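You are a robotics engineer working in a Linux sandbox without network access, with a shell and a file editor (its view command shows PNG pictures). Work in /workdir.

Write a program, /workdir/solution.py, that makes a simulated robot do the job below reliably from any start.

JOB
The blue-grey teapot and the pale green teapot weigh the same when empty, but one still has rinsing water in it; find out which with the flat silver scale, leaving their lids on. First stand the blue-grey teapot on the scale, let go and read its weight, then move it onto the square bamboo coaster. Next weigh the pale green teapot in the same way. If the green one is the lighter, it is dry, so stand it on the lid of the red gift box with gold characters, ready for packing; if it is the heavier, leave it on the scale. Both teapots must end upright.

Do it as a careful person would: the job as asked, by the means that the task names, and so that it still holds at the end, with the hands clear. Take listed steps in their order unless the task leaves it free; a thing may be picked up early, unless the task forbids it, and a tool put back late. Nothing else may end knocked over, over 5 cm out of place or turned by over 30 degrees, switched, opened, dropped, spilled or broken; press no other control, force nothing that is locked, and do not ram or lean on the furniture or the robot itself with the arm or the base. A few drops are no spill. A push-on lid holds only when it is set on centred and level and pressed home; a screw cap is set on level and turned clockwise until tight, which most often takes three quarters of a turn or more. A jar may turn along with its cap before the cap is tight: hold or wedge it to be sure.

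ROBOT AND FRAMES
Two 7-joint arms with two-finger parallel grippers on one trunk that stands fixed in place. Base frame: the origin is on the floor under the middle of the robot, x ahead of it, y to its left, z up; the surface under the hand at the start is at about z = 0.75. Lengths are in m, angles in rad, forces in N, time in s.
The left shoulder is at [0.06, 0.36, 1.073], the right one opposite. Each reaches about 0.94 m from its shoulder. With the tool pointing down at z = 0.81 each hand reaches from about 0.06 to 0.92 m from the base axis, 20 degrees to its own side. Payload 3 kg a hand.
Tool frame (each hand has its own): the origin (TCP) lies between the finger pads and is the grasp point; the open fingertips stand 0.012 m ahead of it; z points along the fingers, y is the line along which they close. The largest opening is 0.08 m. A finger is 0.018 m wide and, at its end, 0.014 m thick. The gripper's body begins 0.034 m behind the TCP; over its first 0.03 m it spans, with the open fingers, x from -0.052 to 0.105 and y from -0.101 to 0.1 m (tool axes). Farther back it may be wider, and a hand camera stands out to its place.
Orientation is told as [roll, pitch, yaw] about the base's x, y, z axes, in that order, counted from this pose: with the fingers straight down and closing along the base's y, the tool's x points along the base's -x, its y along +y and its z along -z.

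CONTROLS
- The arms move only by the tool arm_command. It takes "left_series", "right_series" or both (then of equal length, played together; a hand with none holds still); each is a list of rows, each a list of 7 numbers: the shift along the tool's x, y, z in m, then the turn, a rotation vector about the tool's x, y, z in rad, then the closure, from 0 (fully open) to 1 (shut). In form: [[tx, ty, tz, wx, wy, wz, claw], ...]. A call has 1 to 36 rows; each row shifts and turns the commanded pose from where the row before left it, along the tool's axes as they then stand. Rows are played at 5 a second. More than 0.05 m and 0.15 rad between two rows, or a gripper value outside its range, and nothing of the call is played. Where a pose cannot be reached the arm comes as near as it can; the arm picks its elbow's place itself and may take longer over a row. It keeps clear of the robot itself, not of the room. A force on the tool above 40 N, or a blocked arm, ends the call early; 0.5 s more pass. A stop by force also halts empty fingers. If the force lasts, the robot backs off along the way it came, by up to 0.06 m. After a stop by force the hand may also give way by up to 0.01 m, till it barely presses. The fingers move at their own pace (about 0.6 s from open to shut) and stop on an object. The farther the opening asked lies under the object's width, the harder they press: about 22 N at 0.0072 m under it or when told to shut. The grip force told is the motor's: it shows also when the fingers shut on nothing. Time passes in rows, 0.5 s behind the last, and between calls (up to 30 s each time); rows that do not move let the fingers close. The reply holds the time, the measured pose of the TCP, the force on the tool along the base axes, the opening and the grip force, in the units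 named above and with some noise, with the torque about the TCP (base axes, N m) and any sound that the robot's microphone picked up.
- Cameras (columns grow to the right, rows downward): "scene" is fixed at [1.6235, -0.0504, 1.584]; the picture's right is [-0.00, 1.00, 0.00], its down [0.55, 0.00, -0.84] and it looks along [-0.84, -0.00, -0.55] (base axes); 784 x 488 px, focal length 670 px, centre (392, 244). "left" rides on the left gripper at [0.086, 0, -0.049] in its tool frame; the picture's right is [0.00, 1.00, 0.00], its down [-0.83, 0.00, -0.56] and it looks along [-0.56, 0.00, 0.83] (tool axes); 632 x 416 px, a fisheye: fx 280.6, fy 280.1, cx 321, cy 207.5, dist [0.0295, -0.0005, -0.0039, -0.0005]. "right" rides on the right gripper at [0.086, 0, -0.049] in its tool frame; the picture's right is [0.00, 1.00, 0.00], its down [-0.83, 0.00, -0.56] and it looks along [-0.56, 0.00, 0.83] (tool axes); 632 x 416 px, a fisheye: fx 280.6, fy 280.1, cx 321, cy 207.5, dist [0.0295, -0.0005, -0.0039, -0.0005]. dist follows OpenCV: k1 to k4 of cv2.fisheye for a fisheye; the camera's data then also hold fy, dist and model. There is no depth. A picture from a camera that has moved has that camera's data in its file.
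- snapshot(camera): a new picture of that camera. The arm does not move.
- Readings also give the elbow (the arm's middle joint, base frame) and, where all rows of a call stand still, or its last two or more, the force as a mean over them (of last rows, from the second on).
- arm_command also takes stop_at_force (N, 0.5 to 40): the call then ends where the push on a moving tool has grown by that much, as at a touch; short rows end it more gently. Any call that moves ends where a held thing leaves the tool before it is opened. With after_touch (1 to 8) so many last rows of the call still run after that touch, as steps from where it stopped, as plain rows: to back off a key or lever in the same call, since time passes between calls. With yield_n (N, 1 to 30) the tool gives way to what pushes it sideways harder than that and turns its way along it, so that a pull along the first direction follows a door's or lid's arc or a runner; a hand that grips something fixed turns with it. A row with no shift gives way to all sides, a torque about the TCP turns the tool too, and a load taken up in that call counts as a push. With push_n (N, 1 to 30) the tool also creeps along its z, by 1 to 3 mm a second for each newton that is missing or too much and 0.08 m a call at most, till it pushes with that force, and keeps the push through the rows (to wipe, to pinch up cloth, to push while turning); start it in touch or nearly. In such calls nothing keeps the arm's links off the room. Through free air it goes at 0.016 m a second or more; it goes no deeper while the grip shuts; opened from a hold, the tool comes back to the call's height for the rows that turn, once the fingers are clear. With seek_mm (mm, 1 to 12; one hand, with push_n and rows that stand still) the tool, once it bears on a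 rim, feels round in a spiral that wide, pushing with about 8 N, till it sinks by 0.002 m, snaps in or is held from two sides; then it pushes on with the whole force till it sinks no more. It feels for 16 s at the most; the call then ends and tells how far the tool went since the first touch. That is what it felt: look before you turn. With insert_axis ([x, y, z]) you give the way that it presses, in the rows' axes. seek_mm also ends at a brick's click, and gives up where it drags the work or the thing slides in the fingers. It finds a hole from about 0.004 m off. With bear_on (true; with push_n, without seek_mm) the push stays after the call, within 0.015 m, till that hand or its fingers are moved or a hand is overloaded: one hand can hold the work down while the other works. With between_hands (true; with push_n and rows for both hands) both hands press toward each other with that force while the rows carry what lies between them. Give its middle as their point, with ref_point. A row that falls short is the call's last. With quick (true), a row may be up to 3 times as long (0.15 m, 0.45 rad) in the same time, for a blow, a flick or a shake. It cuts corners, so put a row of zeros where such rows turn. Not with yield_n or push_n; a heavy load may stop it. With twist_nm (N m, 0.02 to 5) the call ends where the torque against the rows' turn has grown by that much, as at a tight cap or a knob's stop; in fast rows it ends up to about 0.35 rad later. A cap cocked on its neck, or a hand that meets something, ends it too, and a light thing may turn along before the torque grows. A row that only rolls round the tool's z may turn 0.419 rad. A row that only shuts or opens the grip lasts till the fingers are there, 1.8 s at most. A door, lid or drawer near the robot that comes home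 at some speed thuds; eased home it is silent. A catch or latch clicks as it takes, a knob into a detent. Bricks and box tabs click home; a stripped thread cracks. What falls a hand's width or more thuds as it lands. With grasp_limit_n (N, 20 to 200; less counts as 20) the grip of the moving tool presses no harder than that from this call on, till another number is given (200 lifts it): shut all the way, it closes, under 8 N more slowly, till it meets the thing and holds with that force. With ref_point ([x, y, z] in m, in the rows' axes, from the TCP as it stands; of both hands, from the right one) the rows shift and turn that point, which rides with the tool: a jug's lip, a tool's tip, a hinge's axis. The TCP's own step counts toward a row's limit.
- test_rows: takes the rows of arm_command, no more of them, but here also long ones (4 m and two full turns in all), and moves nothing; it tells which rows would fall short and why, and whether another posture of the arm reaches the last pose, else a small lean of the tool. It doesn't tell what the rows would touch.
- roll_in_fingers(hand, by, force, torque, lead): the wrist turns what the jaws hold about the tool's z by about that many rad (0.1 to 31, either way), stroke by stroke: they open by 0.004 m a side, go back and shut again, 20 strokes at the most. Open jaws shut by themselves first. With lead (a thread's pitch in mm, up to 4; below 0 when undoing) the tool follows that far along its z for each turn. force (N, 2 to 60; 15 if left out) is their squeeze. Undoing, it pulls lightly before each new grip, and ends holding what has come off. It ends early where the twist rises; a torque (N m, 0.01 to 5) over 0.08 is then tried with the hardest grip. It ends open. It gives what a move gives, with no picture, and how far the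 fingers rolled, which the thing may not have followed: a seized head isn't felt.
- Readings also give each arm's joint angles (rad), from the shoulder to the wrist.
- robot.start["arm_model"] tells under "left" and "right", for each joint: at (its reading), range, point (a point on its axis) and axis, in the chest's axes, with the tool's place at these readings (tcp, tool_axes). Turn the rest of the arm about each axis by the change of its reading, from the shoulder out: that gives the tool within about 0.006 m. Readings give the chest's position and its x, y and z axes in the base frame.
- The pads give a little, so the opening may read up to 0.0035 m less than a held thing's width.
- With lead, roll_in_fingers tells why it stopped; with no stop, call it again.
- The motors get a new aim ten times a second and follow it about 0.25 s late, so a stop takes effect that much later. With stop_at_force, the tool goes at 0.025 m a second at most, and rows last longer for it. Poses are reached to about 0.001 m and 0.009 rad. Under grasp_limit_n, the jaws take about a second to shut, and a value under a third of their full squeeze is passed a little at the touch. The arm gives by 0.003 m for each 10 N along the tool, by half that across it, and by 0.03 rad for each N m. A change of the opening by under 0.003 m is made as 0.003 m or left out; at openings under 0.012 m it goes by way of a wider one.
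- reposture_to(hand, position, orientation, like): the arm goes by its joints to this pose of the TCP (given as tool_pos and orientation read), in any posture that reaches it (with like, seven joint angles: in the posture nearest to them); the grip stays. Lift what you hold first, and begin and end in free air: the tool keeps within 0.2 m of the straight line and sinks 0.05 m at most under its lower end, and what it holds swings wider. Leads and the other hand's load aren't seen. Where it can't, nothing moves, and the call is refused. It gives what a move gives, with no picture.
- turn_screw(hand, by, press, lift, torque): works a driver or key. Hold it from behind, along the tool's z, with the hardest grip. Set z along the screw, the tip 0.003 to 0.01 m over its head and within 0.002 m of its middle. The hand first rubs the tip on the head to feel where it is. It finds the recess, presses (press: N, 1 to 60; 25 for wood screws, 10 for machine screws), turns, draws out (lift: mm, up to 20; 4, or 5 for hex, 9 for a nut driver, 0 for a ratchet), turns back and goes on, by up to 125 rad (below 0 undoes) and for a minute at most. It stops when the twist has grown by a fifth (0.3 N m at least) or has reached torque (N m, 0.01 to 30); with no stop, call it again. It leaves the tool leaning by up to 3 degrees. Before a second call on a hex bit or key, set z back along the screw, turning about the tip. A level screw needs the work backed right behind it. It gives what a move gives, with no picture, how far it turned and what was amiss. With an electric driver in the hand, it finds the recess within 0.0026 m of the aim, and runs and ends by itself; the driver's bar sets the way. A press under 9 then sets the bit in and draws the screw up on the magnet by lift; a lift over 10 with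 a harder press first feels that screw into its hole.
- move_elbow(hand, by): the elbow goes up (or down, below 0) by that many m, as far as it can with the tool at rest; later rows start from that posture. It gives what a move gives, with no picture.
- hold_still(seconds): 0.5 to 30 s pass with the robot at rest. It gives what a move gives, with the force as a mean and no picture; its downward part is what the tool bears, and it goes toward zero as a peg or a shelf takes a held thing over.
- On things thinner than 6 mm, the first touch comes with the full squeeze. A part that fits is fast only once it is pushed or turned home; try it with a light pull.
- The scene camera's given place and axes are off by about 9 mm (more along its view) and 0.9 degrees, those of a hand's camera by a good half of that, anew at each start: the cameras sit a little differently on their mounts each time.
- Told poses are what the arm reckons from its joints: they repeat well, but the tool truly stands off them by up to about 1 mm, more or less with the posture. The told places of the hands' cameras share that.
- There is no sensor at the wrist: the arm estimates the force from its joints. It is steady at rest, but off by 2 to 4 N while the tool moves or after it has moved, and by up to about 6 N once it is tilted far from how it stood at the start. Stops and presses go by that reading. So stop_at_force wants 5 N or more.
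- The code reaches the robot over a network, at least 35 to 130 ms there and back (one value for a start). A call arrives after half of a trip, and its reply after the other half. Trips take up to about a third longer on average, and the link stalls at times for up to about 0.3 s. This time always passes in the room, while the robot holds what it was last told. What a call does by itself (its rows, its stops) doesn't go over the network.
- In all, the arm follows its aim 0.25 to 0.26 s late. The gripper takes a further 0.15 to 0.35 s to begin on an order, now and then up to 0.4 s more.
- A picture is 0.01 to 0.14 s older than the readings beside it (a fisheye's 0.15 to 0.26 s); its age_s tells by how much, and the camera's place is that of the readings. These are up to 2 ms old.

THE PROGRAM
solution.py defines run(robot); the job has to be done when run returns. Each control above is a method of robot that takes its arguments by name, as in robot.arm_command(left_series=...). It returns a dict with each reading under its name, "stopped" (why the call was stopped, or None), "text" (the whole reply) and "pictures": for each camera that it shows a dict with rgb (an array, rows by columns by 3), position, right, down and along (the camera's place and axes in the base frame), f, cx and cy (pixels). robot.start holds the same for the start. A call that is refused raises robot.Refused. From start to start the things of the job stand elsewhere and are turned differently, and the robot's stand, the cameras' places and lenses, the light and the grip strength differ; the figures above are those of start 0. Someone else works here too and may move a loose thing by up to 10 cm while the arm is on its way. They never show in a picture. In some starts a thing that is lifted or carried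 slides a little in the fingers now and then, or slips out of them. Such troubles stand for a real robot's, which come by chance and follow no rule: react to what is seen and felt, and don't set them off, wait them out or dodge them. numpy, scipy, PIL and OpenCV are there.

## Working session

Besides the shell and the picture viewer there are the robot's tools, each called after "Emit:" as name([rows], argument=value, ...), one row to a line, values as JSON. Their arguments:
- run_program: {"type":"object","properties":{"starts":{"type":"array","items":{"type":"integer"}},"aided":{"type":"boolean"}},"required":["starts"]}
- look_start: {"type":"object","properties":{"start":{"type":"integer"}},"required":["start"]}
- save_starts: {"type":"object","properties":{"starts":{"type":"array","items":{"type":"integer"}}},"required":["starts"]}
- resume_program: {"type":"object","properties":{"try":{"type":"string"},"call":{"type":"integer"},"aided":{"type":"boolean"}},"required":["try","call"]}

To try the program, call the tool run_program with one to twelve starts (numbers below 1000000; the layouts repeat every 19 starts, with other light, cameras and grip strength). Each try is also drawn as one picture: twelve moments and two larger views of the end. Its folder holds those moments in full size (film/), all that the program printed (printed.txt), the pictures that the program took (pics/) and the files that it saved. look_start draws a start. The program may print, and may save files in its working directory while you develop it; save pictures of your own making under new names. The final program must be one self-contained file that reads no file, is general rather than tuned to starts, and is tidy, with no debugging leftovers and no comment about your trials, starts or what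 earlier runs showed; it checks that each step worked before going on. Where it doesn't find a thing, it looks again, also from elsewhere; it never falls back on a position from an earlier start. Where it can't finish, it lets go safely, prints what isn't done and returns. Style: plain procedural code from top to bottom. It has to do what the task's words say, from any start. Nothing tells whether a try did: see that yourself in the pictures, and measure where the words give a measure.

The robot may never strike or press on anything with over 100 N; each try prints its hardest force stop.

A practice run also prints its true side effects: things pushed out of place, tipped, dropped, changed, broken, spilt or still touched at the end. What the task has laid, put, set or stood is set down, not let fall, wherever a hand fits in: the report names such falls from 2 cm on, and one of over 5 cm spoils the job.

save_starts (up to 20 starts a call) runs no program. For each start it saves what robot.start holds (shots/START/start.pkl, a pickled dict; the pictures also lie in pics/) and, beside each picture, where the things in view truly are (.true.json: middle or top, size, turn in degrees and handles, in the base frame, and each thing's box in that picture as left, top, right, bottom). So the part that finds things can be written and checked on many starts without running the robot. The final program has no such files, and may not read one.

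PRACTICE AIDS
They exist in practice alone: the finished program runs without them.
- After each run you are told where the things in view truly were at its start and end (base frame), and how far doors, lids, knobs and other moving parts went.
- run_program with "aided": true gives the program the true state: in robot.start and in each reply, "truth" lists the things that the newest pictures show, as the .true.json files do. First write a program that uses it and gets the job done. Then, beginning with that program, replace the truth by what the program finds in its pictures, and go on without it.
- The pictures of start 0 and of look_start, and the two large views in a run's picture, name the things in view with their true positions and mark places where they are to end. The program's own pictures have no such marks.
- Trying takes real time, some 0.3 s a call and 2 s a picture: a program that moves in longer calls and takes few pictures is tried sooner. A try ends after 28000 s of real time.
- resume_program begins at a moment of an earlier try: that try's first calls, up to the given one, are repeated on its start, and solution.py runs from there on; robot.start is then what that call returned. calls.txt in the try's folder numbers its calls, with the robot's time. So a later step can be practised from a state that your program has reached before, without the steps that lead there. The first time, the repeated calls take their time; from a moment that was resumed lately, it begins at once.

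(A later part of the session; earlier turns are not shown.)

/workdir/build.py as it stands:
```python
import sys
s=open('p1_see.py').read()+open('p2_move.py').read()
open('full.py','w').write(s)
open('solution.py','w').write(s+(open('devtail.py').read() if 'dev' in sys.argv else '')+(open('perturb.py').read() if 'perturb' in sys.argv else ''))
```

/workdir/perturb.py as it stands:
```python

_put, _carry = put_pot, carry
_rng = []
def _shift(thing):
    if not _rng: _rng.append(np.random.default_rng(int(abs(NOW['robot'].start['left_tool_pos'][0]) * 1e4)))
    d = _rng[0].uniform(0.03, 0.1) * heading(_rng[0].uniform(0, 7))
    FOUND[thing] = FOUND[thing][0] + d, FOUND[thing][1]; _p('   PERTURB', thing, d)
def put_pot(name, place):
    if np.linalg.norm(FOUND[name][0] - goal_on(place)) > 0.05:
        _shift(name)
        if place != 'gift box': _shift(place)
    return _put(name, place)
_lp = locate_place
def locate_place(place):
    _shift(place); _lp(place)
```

```bash
cd /workdir && sed -n 480,970p solution.py
```

```text
    ends = np.array([start, end], float)
    out = ends[:, :3] - SHOULDER * [1, SIDE[hand], 1]
    ends[1, 3] = ends[0, 3] + np.diff(wrist_turn(hand, ends) + np.arctan2(out[:, 1], out[:, 0]))[0]
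    ends[:, :3] -= pivot * heading(ends[:, 3])
    poses = ends[0] + np.outer(shares, ends[1] - ends[0])
    poses[:, :3] += pivot * heading(poses[:, 3])
    return poses


def follow(hand, way, speed, **guard):
    """Ease the tool along a way of poses; False if it was stopped, fell short or lost its load."""
    steps = np.diff(way, axis=0)
    times = np.maximum(np.linalg.norm(steps[:, :3] / speed, axis=1), np.linalg.norm(steps[:, 3:], axis=1) / 0.65)
    times = np.r_[0, np.cumsum(times + 1e-6)]
    calls = int(times[-1] * 5 // 31) + 1
    pace = np.convolve(np.ones(int(times[-1] * 5 / calls) + 1), np.ones(2 if guard else 4))
    place, axes = present_frame(hand)
    loaded = holding(hand)
    for call in range(calls):
        moments = times[-1] * (call + np.cumsum(pace) / pace.sum()) / calls
        rows = []
        for pose in np.transpose([np.interp(moments, times, column) for column in way.T]):
            turn = Rotation.from_matrix(axes.T @ tool_axes(pose)).as_rotvec()
            rows.append([*((pose[:3] - place) @ axes).tolist(), *turn.tolist(), 1 - OPENING[hand] / WIDE_OPEN])
            place, axes = pose[:3], tool_axes(pose)
        NOW['readings'] = NOW['robot'].arm_command(**{hand + '_series': rows}, **guard)
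        ORDERED[hand] = place, axes
        if NOW['readings']['stopped']:
            del ORDERED[hand]
            return False
        if loaded and not holding(hand):
            return False
    return np.linalg.norm(tool_frame(hand, NOW['readings'])[0] - place) < 0.008


def move(hand, end, speed=0.2, **guard):
    return follow(hand, route(hand, present_pose(hand), end, (0, 1)), speed, **guard)


def set_opening(hand, opening):
    if OPENING[hand] != opening:
        OPENING[hand] = opening
        NOW['readings'] = NOW['robot'].arm_command(**{hand + '_series': [[0] * 6 + [1 - opening / WIDE_OPEN]] * 4})


def holding(hand):
    return OPENING[hand] == SHUT and NOW['readings'][hand + '_gripper_width'] > 0.004


def travel(hand, pose):
    """Take an empty hand to a pose, rising over everything on the table first."""
    start = present_pose(hand)
    safe = max([TABLE + TALLEST] + [FOUND[name][0][2] + POT_HEIGHT for name in POTS if name in FOUND]) + 0.025
    if start[2] < safe - 0.003:
        move(hand, raised(start, safe - start[2]), 0.08)
    set_opening(hand, WIDE_OPEN)
    if not move(hand, raised(pose, max(safe - pose[2], 0))):
        raise RuntimeError(f'the {hand} arm was held up on its way')


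def park(hand):
    pose = np.array([0.38, 0.48 * SIDE[hand], 1.05, np.pi, 0])
    if np.linalg.norm(present_pose(hand)[:3] - pose[:3]) > 0.02:
        travel(hand, pose)


# ---------------------------------------------------------------- looking

def snapshot(hand):
    NOW['readings'] = NOW['robot'].hold_still(seconds=0.5)
    return make_view(hand, NOW['robot'].snapshot(camera=hand)['pictures'][hand], NOW['readings'])


def survey(ahead, aside):
    """Views of the whole table from both hands; the first ones also calibrate the cameras."""
    views = []
    for hand in SIDE:
        park(other(hand))
        own = []
        for x in ahead:
            travel(hand, np.array([x, aside * SIDE[hand], 1.08, np.pi, 0.3]))
            own.append(snapshot(hand))
        if hand not in MOUNT:
            MOUNT[hand] = calibrate_mount(own)
            WOOD[hand] = wood_tone(own)
        views += [clean_view(view) for view in own]
    return views


def spot_place(views, place, middle, span):
    """Whether these views show a place; if it is new or has moved, note where it is."""
    top, turn, score = find_place(views, place, middle, span)
    if score < PLACES[place]['least_score']:
        return False
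    if place not in FOUND or np.linalg.norm(top - FOUND[place][0]) >= PLACES[place]['slack']:
        FOUND[place] = top, turn
    return True


def search_table(names):
    """Survey the table, from other viewpoints too if need be, until all these things are found."""
    missing = list(names)
    for ahead, aside in SURVEYS:
        views = survey(ahead, aside)
        for name in list(missing):
            if name in PLACES:
                found = spot_place(views, name, TABLE_MIDDLE, TABLE_SPAN)
            else:
                NOW[name] = found = likely_pots(views, name)
                FOUND.update({name: pot for pot in found[:1]})
            if found:
                missing.remove(name)
        if not missing:
            NOW['bare'] = map_bare_table(views)
            return
    raise RuntimeError('I cannot find the ' + ' or the '.join(missing))


def look_at(hand, target, turn, distance=0.18, tilt=0.3):
    """A close view of a point, as nearly from the given side and with the given hand as can be."""
    options = []
    for arm in SIDE:
        for swing in np.arange(-6, 7) * np.pi / 6:
            for lean in np.arange(-0.3, 0.5, 0.15):
                pose = np.r_[target, turn + swing, lean]
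                pose[:3] -= tool_axes(pose) @ (CAMERA_PLACE + distance * CAMERA_AXES[:, 2])
                if reachable(arm, pose):
                    options.append((abs(swing) + 0.8 * abs(lean - tilt) + 1.5 * (arm != hand), arm, pose))
    if not options:
        raise RuntimeError('something that I need is out of reach')
    _, hand, pose = min(options, key=lambda option: option[0])
    park(other(hand))
    travel(hand, pose)
    return clean_view(snapshot(hand))


def locate_place(place):
    """See that an empty place is still where it was, or else find it again."""
    top = FOUND[place][0]
    view = look_at(hand_near(place), top, np.pi, 0.12 + max(PLACES[place]['size']))
    if not spot_place([view], place, top, 0.11):
        search_table([place])


def spot_pot(hand, name, guess, swing=0.0, distance=0.18):
    """Look for an upright, lidded teapot near a guess; note it and return the view, or None."""
    foot, turn = guess
    view = look_at(hand, foot + POTS[name]['seam'] * UP, turn + swing, distance)
    seen, score = find_pot([view], name, foot, 0.13)
    rival, = POTS.keys() - {name}
    if score < max(LEAST_SEAM, find_pot([view], rival, seen, 0.005)[1]):
        return None
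    expected = turn if np.linalg.norm(seen - foot) < 0.008 else None
    FOUND[name] = seen, handle_turn([view], name, seen, expected)[0]
    return view


def locate_pot(hand, name):
    """A close view of a teapot: where it should be, or else wherever a survey suggests."""
    view = spot_pot(hand, name, FOUND[name]) or spot_pot(hand, name, FOUND[name], 0.8, 0.24)
    if not view:
        search_table([name])
        for guess in NOW[name]:
            view = view or spot_pot(hand, name, guess)
    if not view:
        raise RuntimeError(f'I cannot find the {name} upright and with its lid on')
    return view


# ---------------------------------------------------------------- planning a carry

def map_tops(name):
    """For each cell of the table, how high things other than the named teapot may stand there."""
    points = grid(TABLE_MIDDLE, TABLE_SPAN, MAP_CELL)
    known = NOW['bare'] > 0
    tops = np.full(known.shape, TABLE)
    for thing, (middle, _) in FOUND.items():
        near = distance_to(thing, points) < (0.022 if thing in PLACES else 0.032)
        top = TABLE if thing == name else middle[2] + POT_HEIGHT * (thing in POTS)
        known |= near
        tops[near] = np.maximum(tops[near], top)
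    return np.where(known, tops, TABLE + TALLEST)


def tops_at(points):
    cells = np.round((points[..., :2] - TABLE_MIDDLE + TABLE_SPAN) / MAP_CELL).astype(int)
    cells = np.clip(cells, 0, np.array(NOW['tops'].shape) - 1)
    return NOW['tops'][cells[..., 0], cells[..., 1]]


def grip_pose(name, foot, turn, tilt):
    """The pose in which the pads hold the top of a teapot's handle."""
    out, up = POTS[name]['grip']
    return np.r_[foot + out * heading(turn) + [0, 0, up], turn, tilt]


def tops_under_pot(name, poses, size):
    """How high things may stand under the outline, scaled to this size, of a teapot held in these poses."""
    turns = poses[:, None, 3]
    rim = size * POT_OUTLINE[:, None] * heading(turns + np.arange(12) * np.pi / 6)
    return tops_at(poses[:, None, :3] - POTS[name]['grip'][0] * heading(turns) + rim)


def crowding(name, pose):
    """How much the hand and its teapot may be in the way of other things in this pose."""
    points = pose[:3] + HAND_UNDERSIDE @ np.vstack([heading(pose[3] + np.array([0, np.pi / 2])), [0, 0, 1]])
    overlaps = np.r_[tops_at(points) + 0.008 - points[:, 2],
                     tops_under_pot(name, pose[None], 1)[0] + POTS[name]['grip'][1] - pose[2]]
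    return np.maximum(overlaps, 0).sum()


def low_way(hand, name, start, end, bows=(0,)):
    """The way on which a held teapot hangs lowest and keeps clear of things; None if none is in reach.

    The ways that are tried bow aside by each of the given amounts in their first and in their second half.
    """
    out, up = POTS[name]['grip']
    shares = np.linspace(0, 1, 70)
    straight = route(hand, start, end, shares, out)
    aside = heading(np.arctan2(end[0] - start[0], start[1] - end[1]))
    best = (np.inf, None)
    for first, second in itertools.product(bows, repeat=2):
        way = straight.copy()
        way[:, :3] += np.outer(4 * shares * (1 - shares) * (first + (second - first) * shares), aside)
        along = np.r_[0, np.cumsum(np.linalg.norm(np.diff(way[:, :2], axis=0), axis=1))]
        inner, outline, around = (tops_under_pot(name, way, size) for size in (0.5, 1, 1.5))
        need = np.maximum(np.maximum(inner, outline).max(1) + CLEARANCE + up, LOWEST_CARRY)
        need[[0, -1]] = np.maximum(need[[0, -1]], [start[2], end[2]])
        way[:, 2] = (need - 2 * np.maximum(abs(along[:, None] - along) - 0.01, 0)).max(1)
        risk = (way[:, 2] - up - TABLE) ** 2 + 0.05 * np.maximum(around + up - way[:, 2:3], 0).sum(1)
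        way = np.vstack([straight[0], way, straight[-1]])
        cost = np.linalg.norm(np.diff(way[:-1, :3], axis=0), axis=1) @ risk
        if cost < best[0] and reachable(hand, way):
            best = (cost, way)
    return best[1]


def ways_to(hand, name, start, goal):
    """(cost, hand, start, end) for each handle direction in which a teapot can be stood at the goal."""
    for turn in np.arange(24) * np.pi / 12:
        end = grip_pose(name, goal, turn, start[4])
        way = low_way(hand, name, start, raised(end, HOVER))
        if way is not None and reachable(hand, end):
            strain = abs(way[-1, 3] - way[0, 3]) + 2 * max(abs(wrist_turn(hand, end)) - 2, 0)
            yield 10 * crowding(name, end) + 3 * start[4] + 0.05 * strain, hand, start, end


def goal_on(place):
    top, turn = FOUND[place]
    return top + PAN_AT * heading(turn) * (place == 'scale')


def ways_onto(hand, name, start, place):
    """Ways to the middle of a place or, at a cost, to a spot on it that is nearer to the arm."""
    goal = goal_on(place)
    nearer = (SHOULDER * [1, SIDE[hand], 1] - goal) * [1, 1, 0]
    for shift in np.linspace(0, PLACES[place]['leeway'], 3):
        for cost, *way in ways_to(hand, name, start, goal + shift * nearer / np.linalg.norm(nearer)):
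            yield cost + 30 * shift, *way


def ways_to_relay(hand, name, start, place):
    """Ways to a roomy spot of bare table at which the other hand can take a teapot over."""
    points = grid(TABLE_MIDDLE, TABLE_SPAN, MAP_CELL)
    room = cv2.distanceTransform((NOW['tops'] == TABLE).astype(np.uint8), cv2.DIST_L2, 5) * MAP_CELL
    reach = np.array([np.linalg.norm((points - SHOULDER * [1, side, 1])[..., :2], axis=-1) for side in (1, -1)])
    fit = (room > 0.065) & (reach.max(0) < 0.75) & (reach.min(0) > 0.35)
    detour = np.linalg.norm(points - start[:3], axis=-1) + np.linalg.norm(points - goal_on(place), axis=-1)
    scores = np.minimum(room, 0.085) - 0.1 * detour
    while fit.any():
        spot = points[peak(np.where(fit, scores, -np.inf))]
        ways = [way for way in ways_to(hand, name, start, spot) if reachable(other(hand), way[-1] * [1, 1, 1, 1, 0])]
        if ways:
            return ways
        fit &= np.linalg.norm(points - spot, axis=-1) > 0.05
    return []


def plan_carry(near_hand, name, place):
    """Hand, grip pose, end pose and place; the place is None for a relay, where no arm reaches both."""
    NOW['tops'] = map_tops(name)
    starts = {}
    for hand in SIDE:
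        for tilt in np.linspace(0.45, 0, 19):
            start = grip_pose(name, *FOUND[name], tilt)
            if reachable(hand, [start, raised(start, 0.13)]):
                starts[hand] = start
    ways = [(*way, place) for hand in starts for way in ways_onto(hand, name, starts[hand], place)]
    ways = ways or [(*way, None) for hand in starts for way in ways_to_relay(hand, name, starts[hand], place)]
    if not ways:
        raise RuntimeError(f'no hand can take the {name} to the {place}')
    return min(ways, key=lambda way: way[0] + 0.1 * (way[1] != near_hand))[1:]


# ---------------------------------------------------------------- handling a teapot

def close_on_handle(hand, pose):
    """Lower the pads from above to this pose and shut them; False if they then hold no handle."""
    set_opening(hand, AJAR)
    move(hand, raised(pose, 0.045), 0.06)
    if not (move(hand, raised(pose, 0.012), 0.02, stop_at_force=7) and move(hand, pose, 0.008, stop_at_force=6)):
        if present_pose(hand)[2] > pose[2] + 0.009:
            return False
        move(hand, raised(present_pose(hand), 0.001), 0.008)
    set_opening(hand, SHUT)
    if 0.0075 < NOW['readings'][hand + '_gripper_width'] < 0.0125:
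        return True
    set_opening(hand, AJAR)
    return False


def take_handle(hand, name, pose):
    """Check from just above that the teapot and its handle are still there, then close the pads on it."""
    travel(hand, raised(pose, 0.085))
    foot, turn = FOUND[name]
    view = clean_view(snapshot(hand))
    seen, score = find_pot([view], name, foot, 0.005)
    if score < 0.1 or np.linalg.norm(seen - foot) > 0.005:
        return False
    FOUND[name] = foot, handle_turn([view], name, seen)[0]
    if abs(wrap(FOUND[name][1] - turn)) > 0.1:
        return False
    return close_on_handle(hand, pose + np.r_[(seen - foot) / 2, 0, 0])


def set_down(hand, expected=TABLE):
    """Lower the held teapot until it stands, then let go.

    A touch above the expected height of the tool counts only when the teapot sinks no farther.
    """
    pose = present_pose(hand)
    for _ in range(6):
        before = present_pose(hand)[2]
        if holding(hand):
            move(hand, raised(pose, TABLE + 0.035 - pose[2]), 0.012, stop_at_force=5)
        if not expected + 0.004 < present_pose(hand)[2] < before - 0.003:
            break
    set_opening(hand, AJAR)


def stand_up(hand, name):
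    """See from three sides how a fallen teapot has landed; while it leans on something, draw it off and level it."""
    out, up = POTS[name]['grip']
    for _ in range(4):
        foot, turn = FOUND[name]
        views = [look_at(hand, foot + POTS[name]['seam'] * UP, turn + swing) for swing in (-1, 1, 0)]
        foot, lean, score = find_leaning_pot(views, name, foot)
        if score < LEAST_SEAM or lean.magnitude() < 0.15:
            return
        hand = views[-1]['hand']
        handle, axis = lean.apply([heading(handle_turn(views, name, foot, turn, 1.3, lean)[0]), UP])
        grip = np.r_[foot + out * handle + up * axis, np.arctan2(handle[1], handle[0]), np.arcsin(handle[2]) / 2]
        spot = foot + POTS[name]['seam'] * axis + 0.025 * heading(np.arctan2(axis[1], axis[0]))
        FOUND[name] = np.r_[spot[:2], floor_at(spot[None])], grip[3]
        level = grip_pose(name, *FOUND[name], -grip[4])
        travel(hand, raised(grip, 0.085))
        if close_on_handle(hand, grip):
            move(hand, raised(level, 0.022), CARRY_SPEED)
            set_down(hand, level[2])


def hover(hand, name, pose, sag):
    """Carry the held teapot, which hangs lower than usual by sag, to a pose; False if it did not get there."""
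    way = low_way(hand, name, raised(present_pose(hand), -sag), pose, np.linspace(-0.36, 0.36, 19))
    return way is not None and holding(hand) and follow(hand, raised(way, sag), CARRY_SPEED)


def carry(hand, name, end, place):
    """Carry the gripped teapot over its goal, check that the place is there and set it down.

    A place that has moved is followed. If it is not seen, even from higher up, the teapot is taken back.
    """
    out, up = POTS[name]['grip']
    start = present_pose(hand)
    sag = start[2] - FOUND[name][0][2] - up
    height = HOVER
    for _ in range(4):
        if not hover(hand, name, raised(end, height), sag):
            break
        if place:
            goal = goal_on(place)
            if not spot_place([clean_view(snapshot(hand))], place, goal, 0.11):
                height = 2 * HOVER
                continue
            if np.linalg.norm(goal_on(place) - goal) > PLACES[place]['leeway'] / 2:
                NOW['tops'] = map_tops(name)
                ways = list(ways_onto(hand, name, present_pose(hand), place))
                if not ways:
                    break
                end, height = min(ways, key=lambda way: way[0])[-1], HOVER
                continue
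        set_down(hand, end[2] + sag)
        break
    if holding(hand):
        hover(hand, name, raised(start, CLEARANCE), sag)
        set_down(hand, start[2])
        FOUND.pop(place, None)
    pose = present_pose(hand)
    foot = pose[:3] - out * heading(pose[3])
    FOUND[name] = np.r_[foot[:2], floor_at(foot[None])], pose[3]
    if OPENING[hand] == SHUT:
        print(f'The {name} slipped out of the fingers.')
        stand_up(hand, name)


def put_pot(name, place):
    """Move a teapot until it is seen standing on the place; return the hand that is near it."""
    hand = hand_near(name)
    for _ in range(10):
        view = locate_pot(hand, name)
        if place not in FOUND:
            search_table([place])
            continue
        hand = view['hand']
        if np.linalg.norm((FOUND[name][0] - goal_on(place))[:2]) < 0.06:
            spot_place([view], place, goal_on(place), 0.1)
        if np.linalg.norm(FOUND[name][0] - goal_on(place)) < PLACES[place]['leeway'] + 0.009:
            return hand
        hand, start, end, target = plan_carry(hand, name, place)
        if hand == view['hand'] and take_handle(hand, name, start):
            carry(hand, name, end, target)
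    raise RuntimeError(f'I could not get the {name} onto the {place}')


def weigh(name):
    """Stand a teapot on the scale and read the display until two views agree."""
    locate_place('scale')
    hand = put_pot(name, 'scale')
    weights = []
    for swing, tilt in ((0, 0.3), (0.3, 0.15), (-0.4, 0.3), (0.8, 0), (-0.8, 0.45), (0, -0.15)):
        middle, turn = FOUND['scale']
        view = look_at(hand, middle + DISPLAY_AT * heading(turn) + [0, 0, 0.04], turn + np.pi + swing, 0.17, tilt)
        spot_place([view], 'scale', middle, 0.1)
        weight = read_display(view)
        if weight and any(abs(weight - earlier) <= 1 for earlier in weights):
            print(f'The {name} weighs {weight} g.')
            return weight
        weights += [weight] if weight else []
    raise RuntimeError(f'I cannot read the weight of the {name}')


def withdraw():
    """Set down whatever is held, and take both hands clear."""
    for hand in sorted(SIDE, key=lambda hand: present_pose(hand)[2]):
        if holding(hand):
            set_down(hand)
        park(hand)


def run(robot):
    for memory in (MOUNT, WOOD, FOUND, ORDERED, NOW):
        memory.clear()
    NOW.update(robot=robot, readings=robot.start)
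    OPENING.update(left=WIDE_OPEN, right=WIDE_OPEN)
    blue, green = POTS
    to_do = [f'weigh the {blue}', 'move it onto the coaster', f'weigh the {green}', 'pack it if it is dry',
             f'check that the {blue} is still on the coaster']
    try:
        search_table([*PLACES, *POTS])
        blue_weight = weigh(blue)
        to_do.pop(0)
        locate_place('coaster')
        put_pot(blue, 'coaster')
        to_do.pop(0)
        green_weight = weigh(green)
        to_do.pop(0)
        if abs(green_weight - blue_weight) < 3:
            raise RuntimeError('the teapots weigh the same')
        if green_weight < blue_weight:
            locate_place('gift box')
            put_pot(green, 'gift box')
            print(f'The {green} is dry and stands on the gift box.')
        else:
            print(f'The {green} holds the water and stays on the scale.')
        to_do.pop(0)
        put_pot(blue, 'coaster')
    except (RuntimeError, robot.Refused) as trouble:
        print(f'Stopped: {trouble}. Not done: {"; ".join(to_do)}.')
    try:
        withdraw()
    except (RuntimeError, robot.Refused) as trouble:
        print(f'The hands are not clear: {trouble}.')
```

```bash
cd /workdir && sed -i 's|"""The lid that best fits these close views: the point a teapot.s height under it, and a score."""|"""The lid that best fits these close views: the point on the surface under it, and a score."""|' p1_see.py && python build.py && grep -n "best fits these close" solution.py && python -c "import solution" && md5sum solution.py && cp solution.py v/solution_cand1.py
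```

```text
321:    """The lid that best fits these close views: the point on the surface under it, and a score."""
6341fcda6f01bb38fe59d43c27f12eaf  solution.py
```

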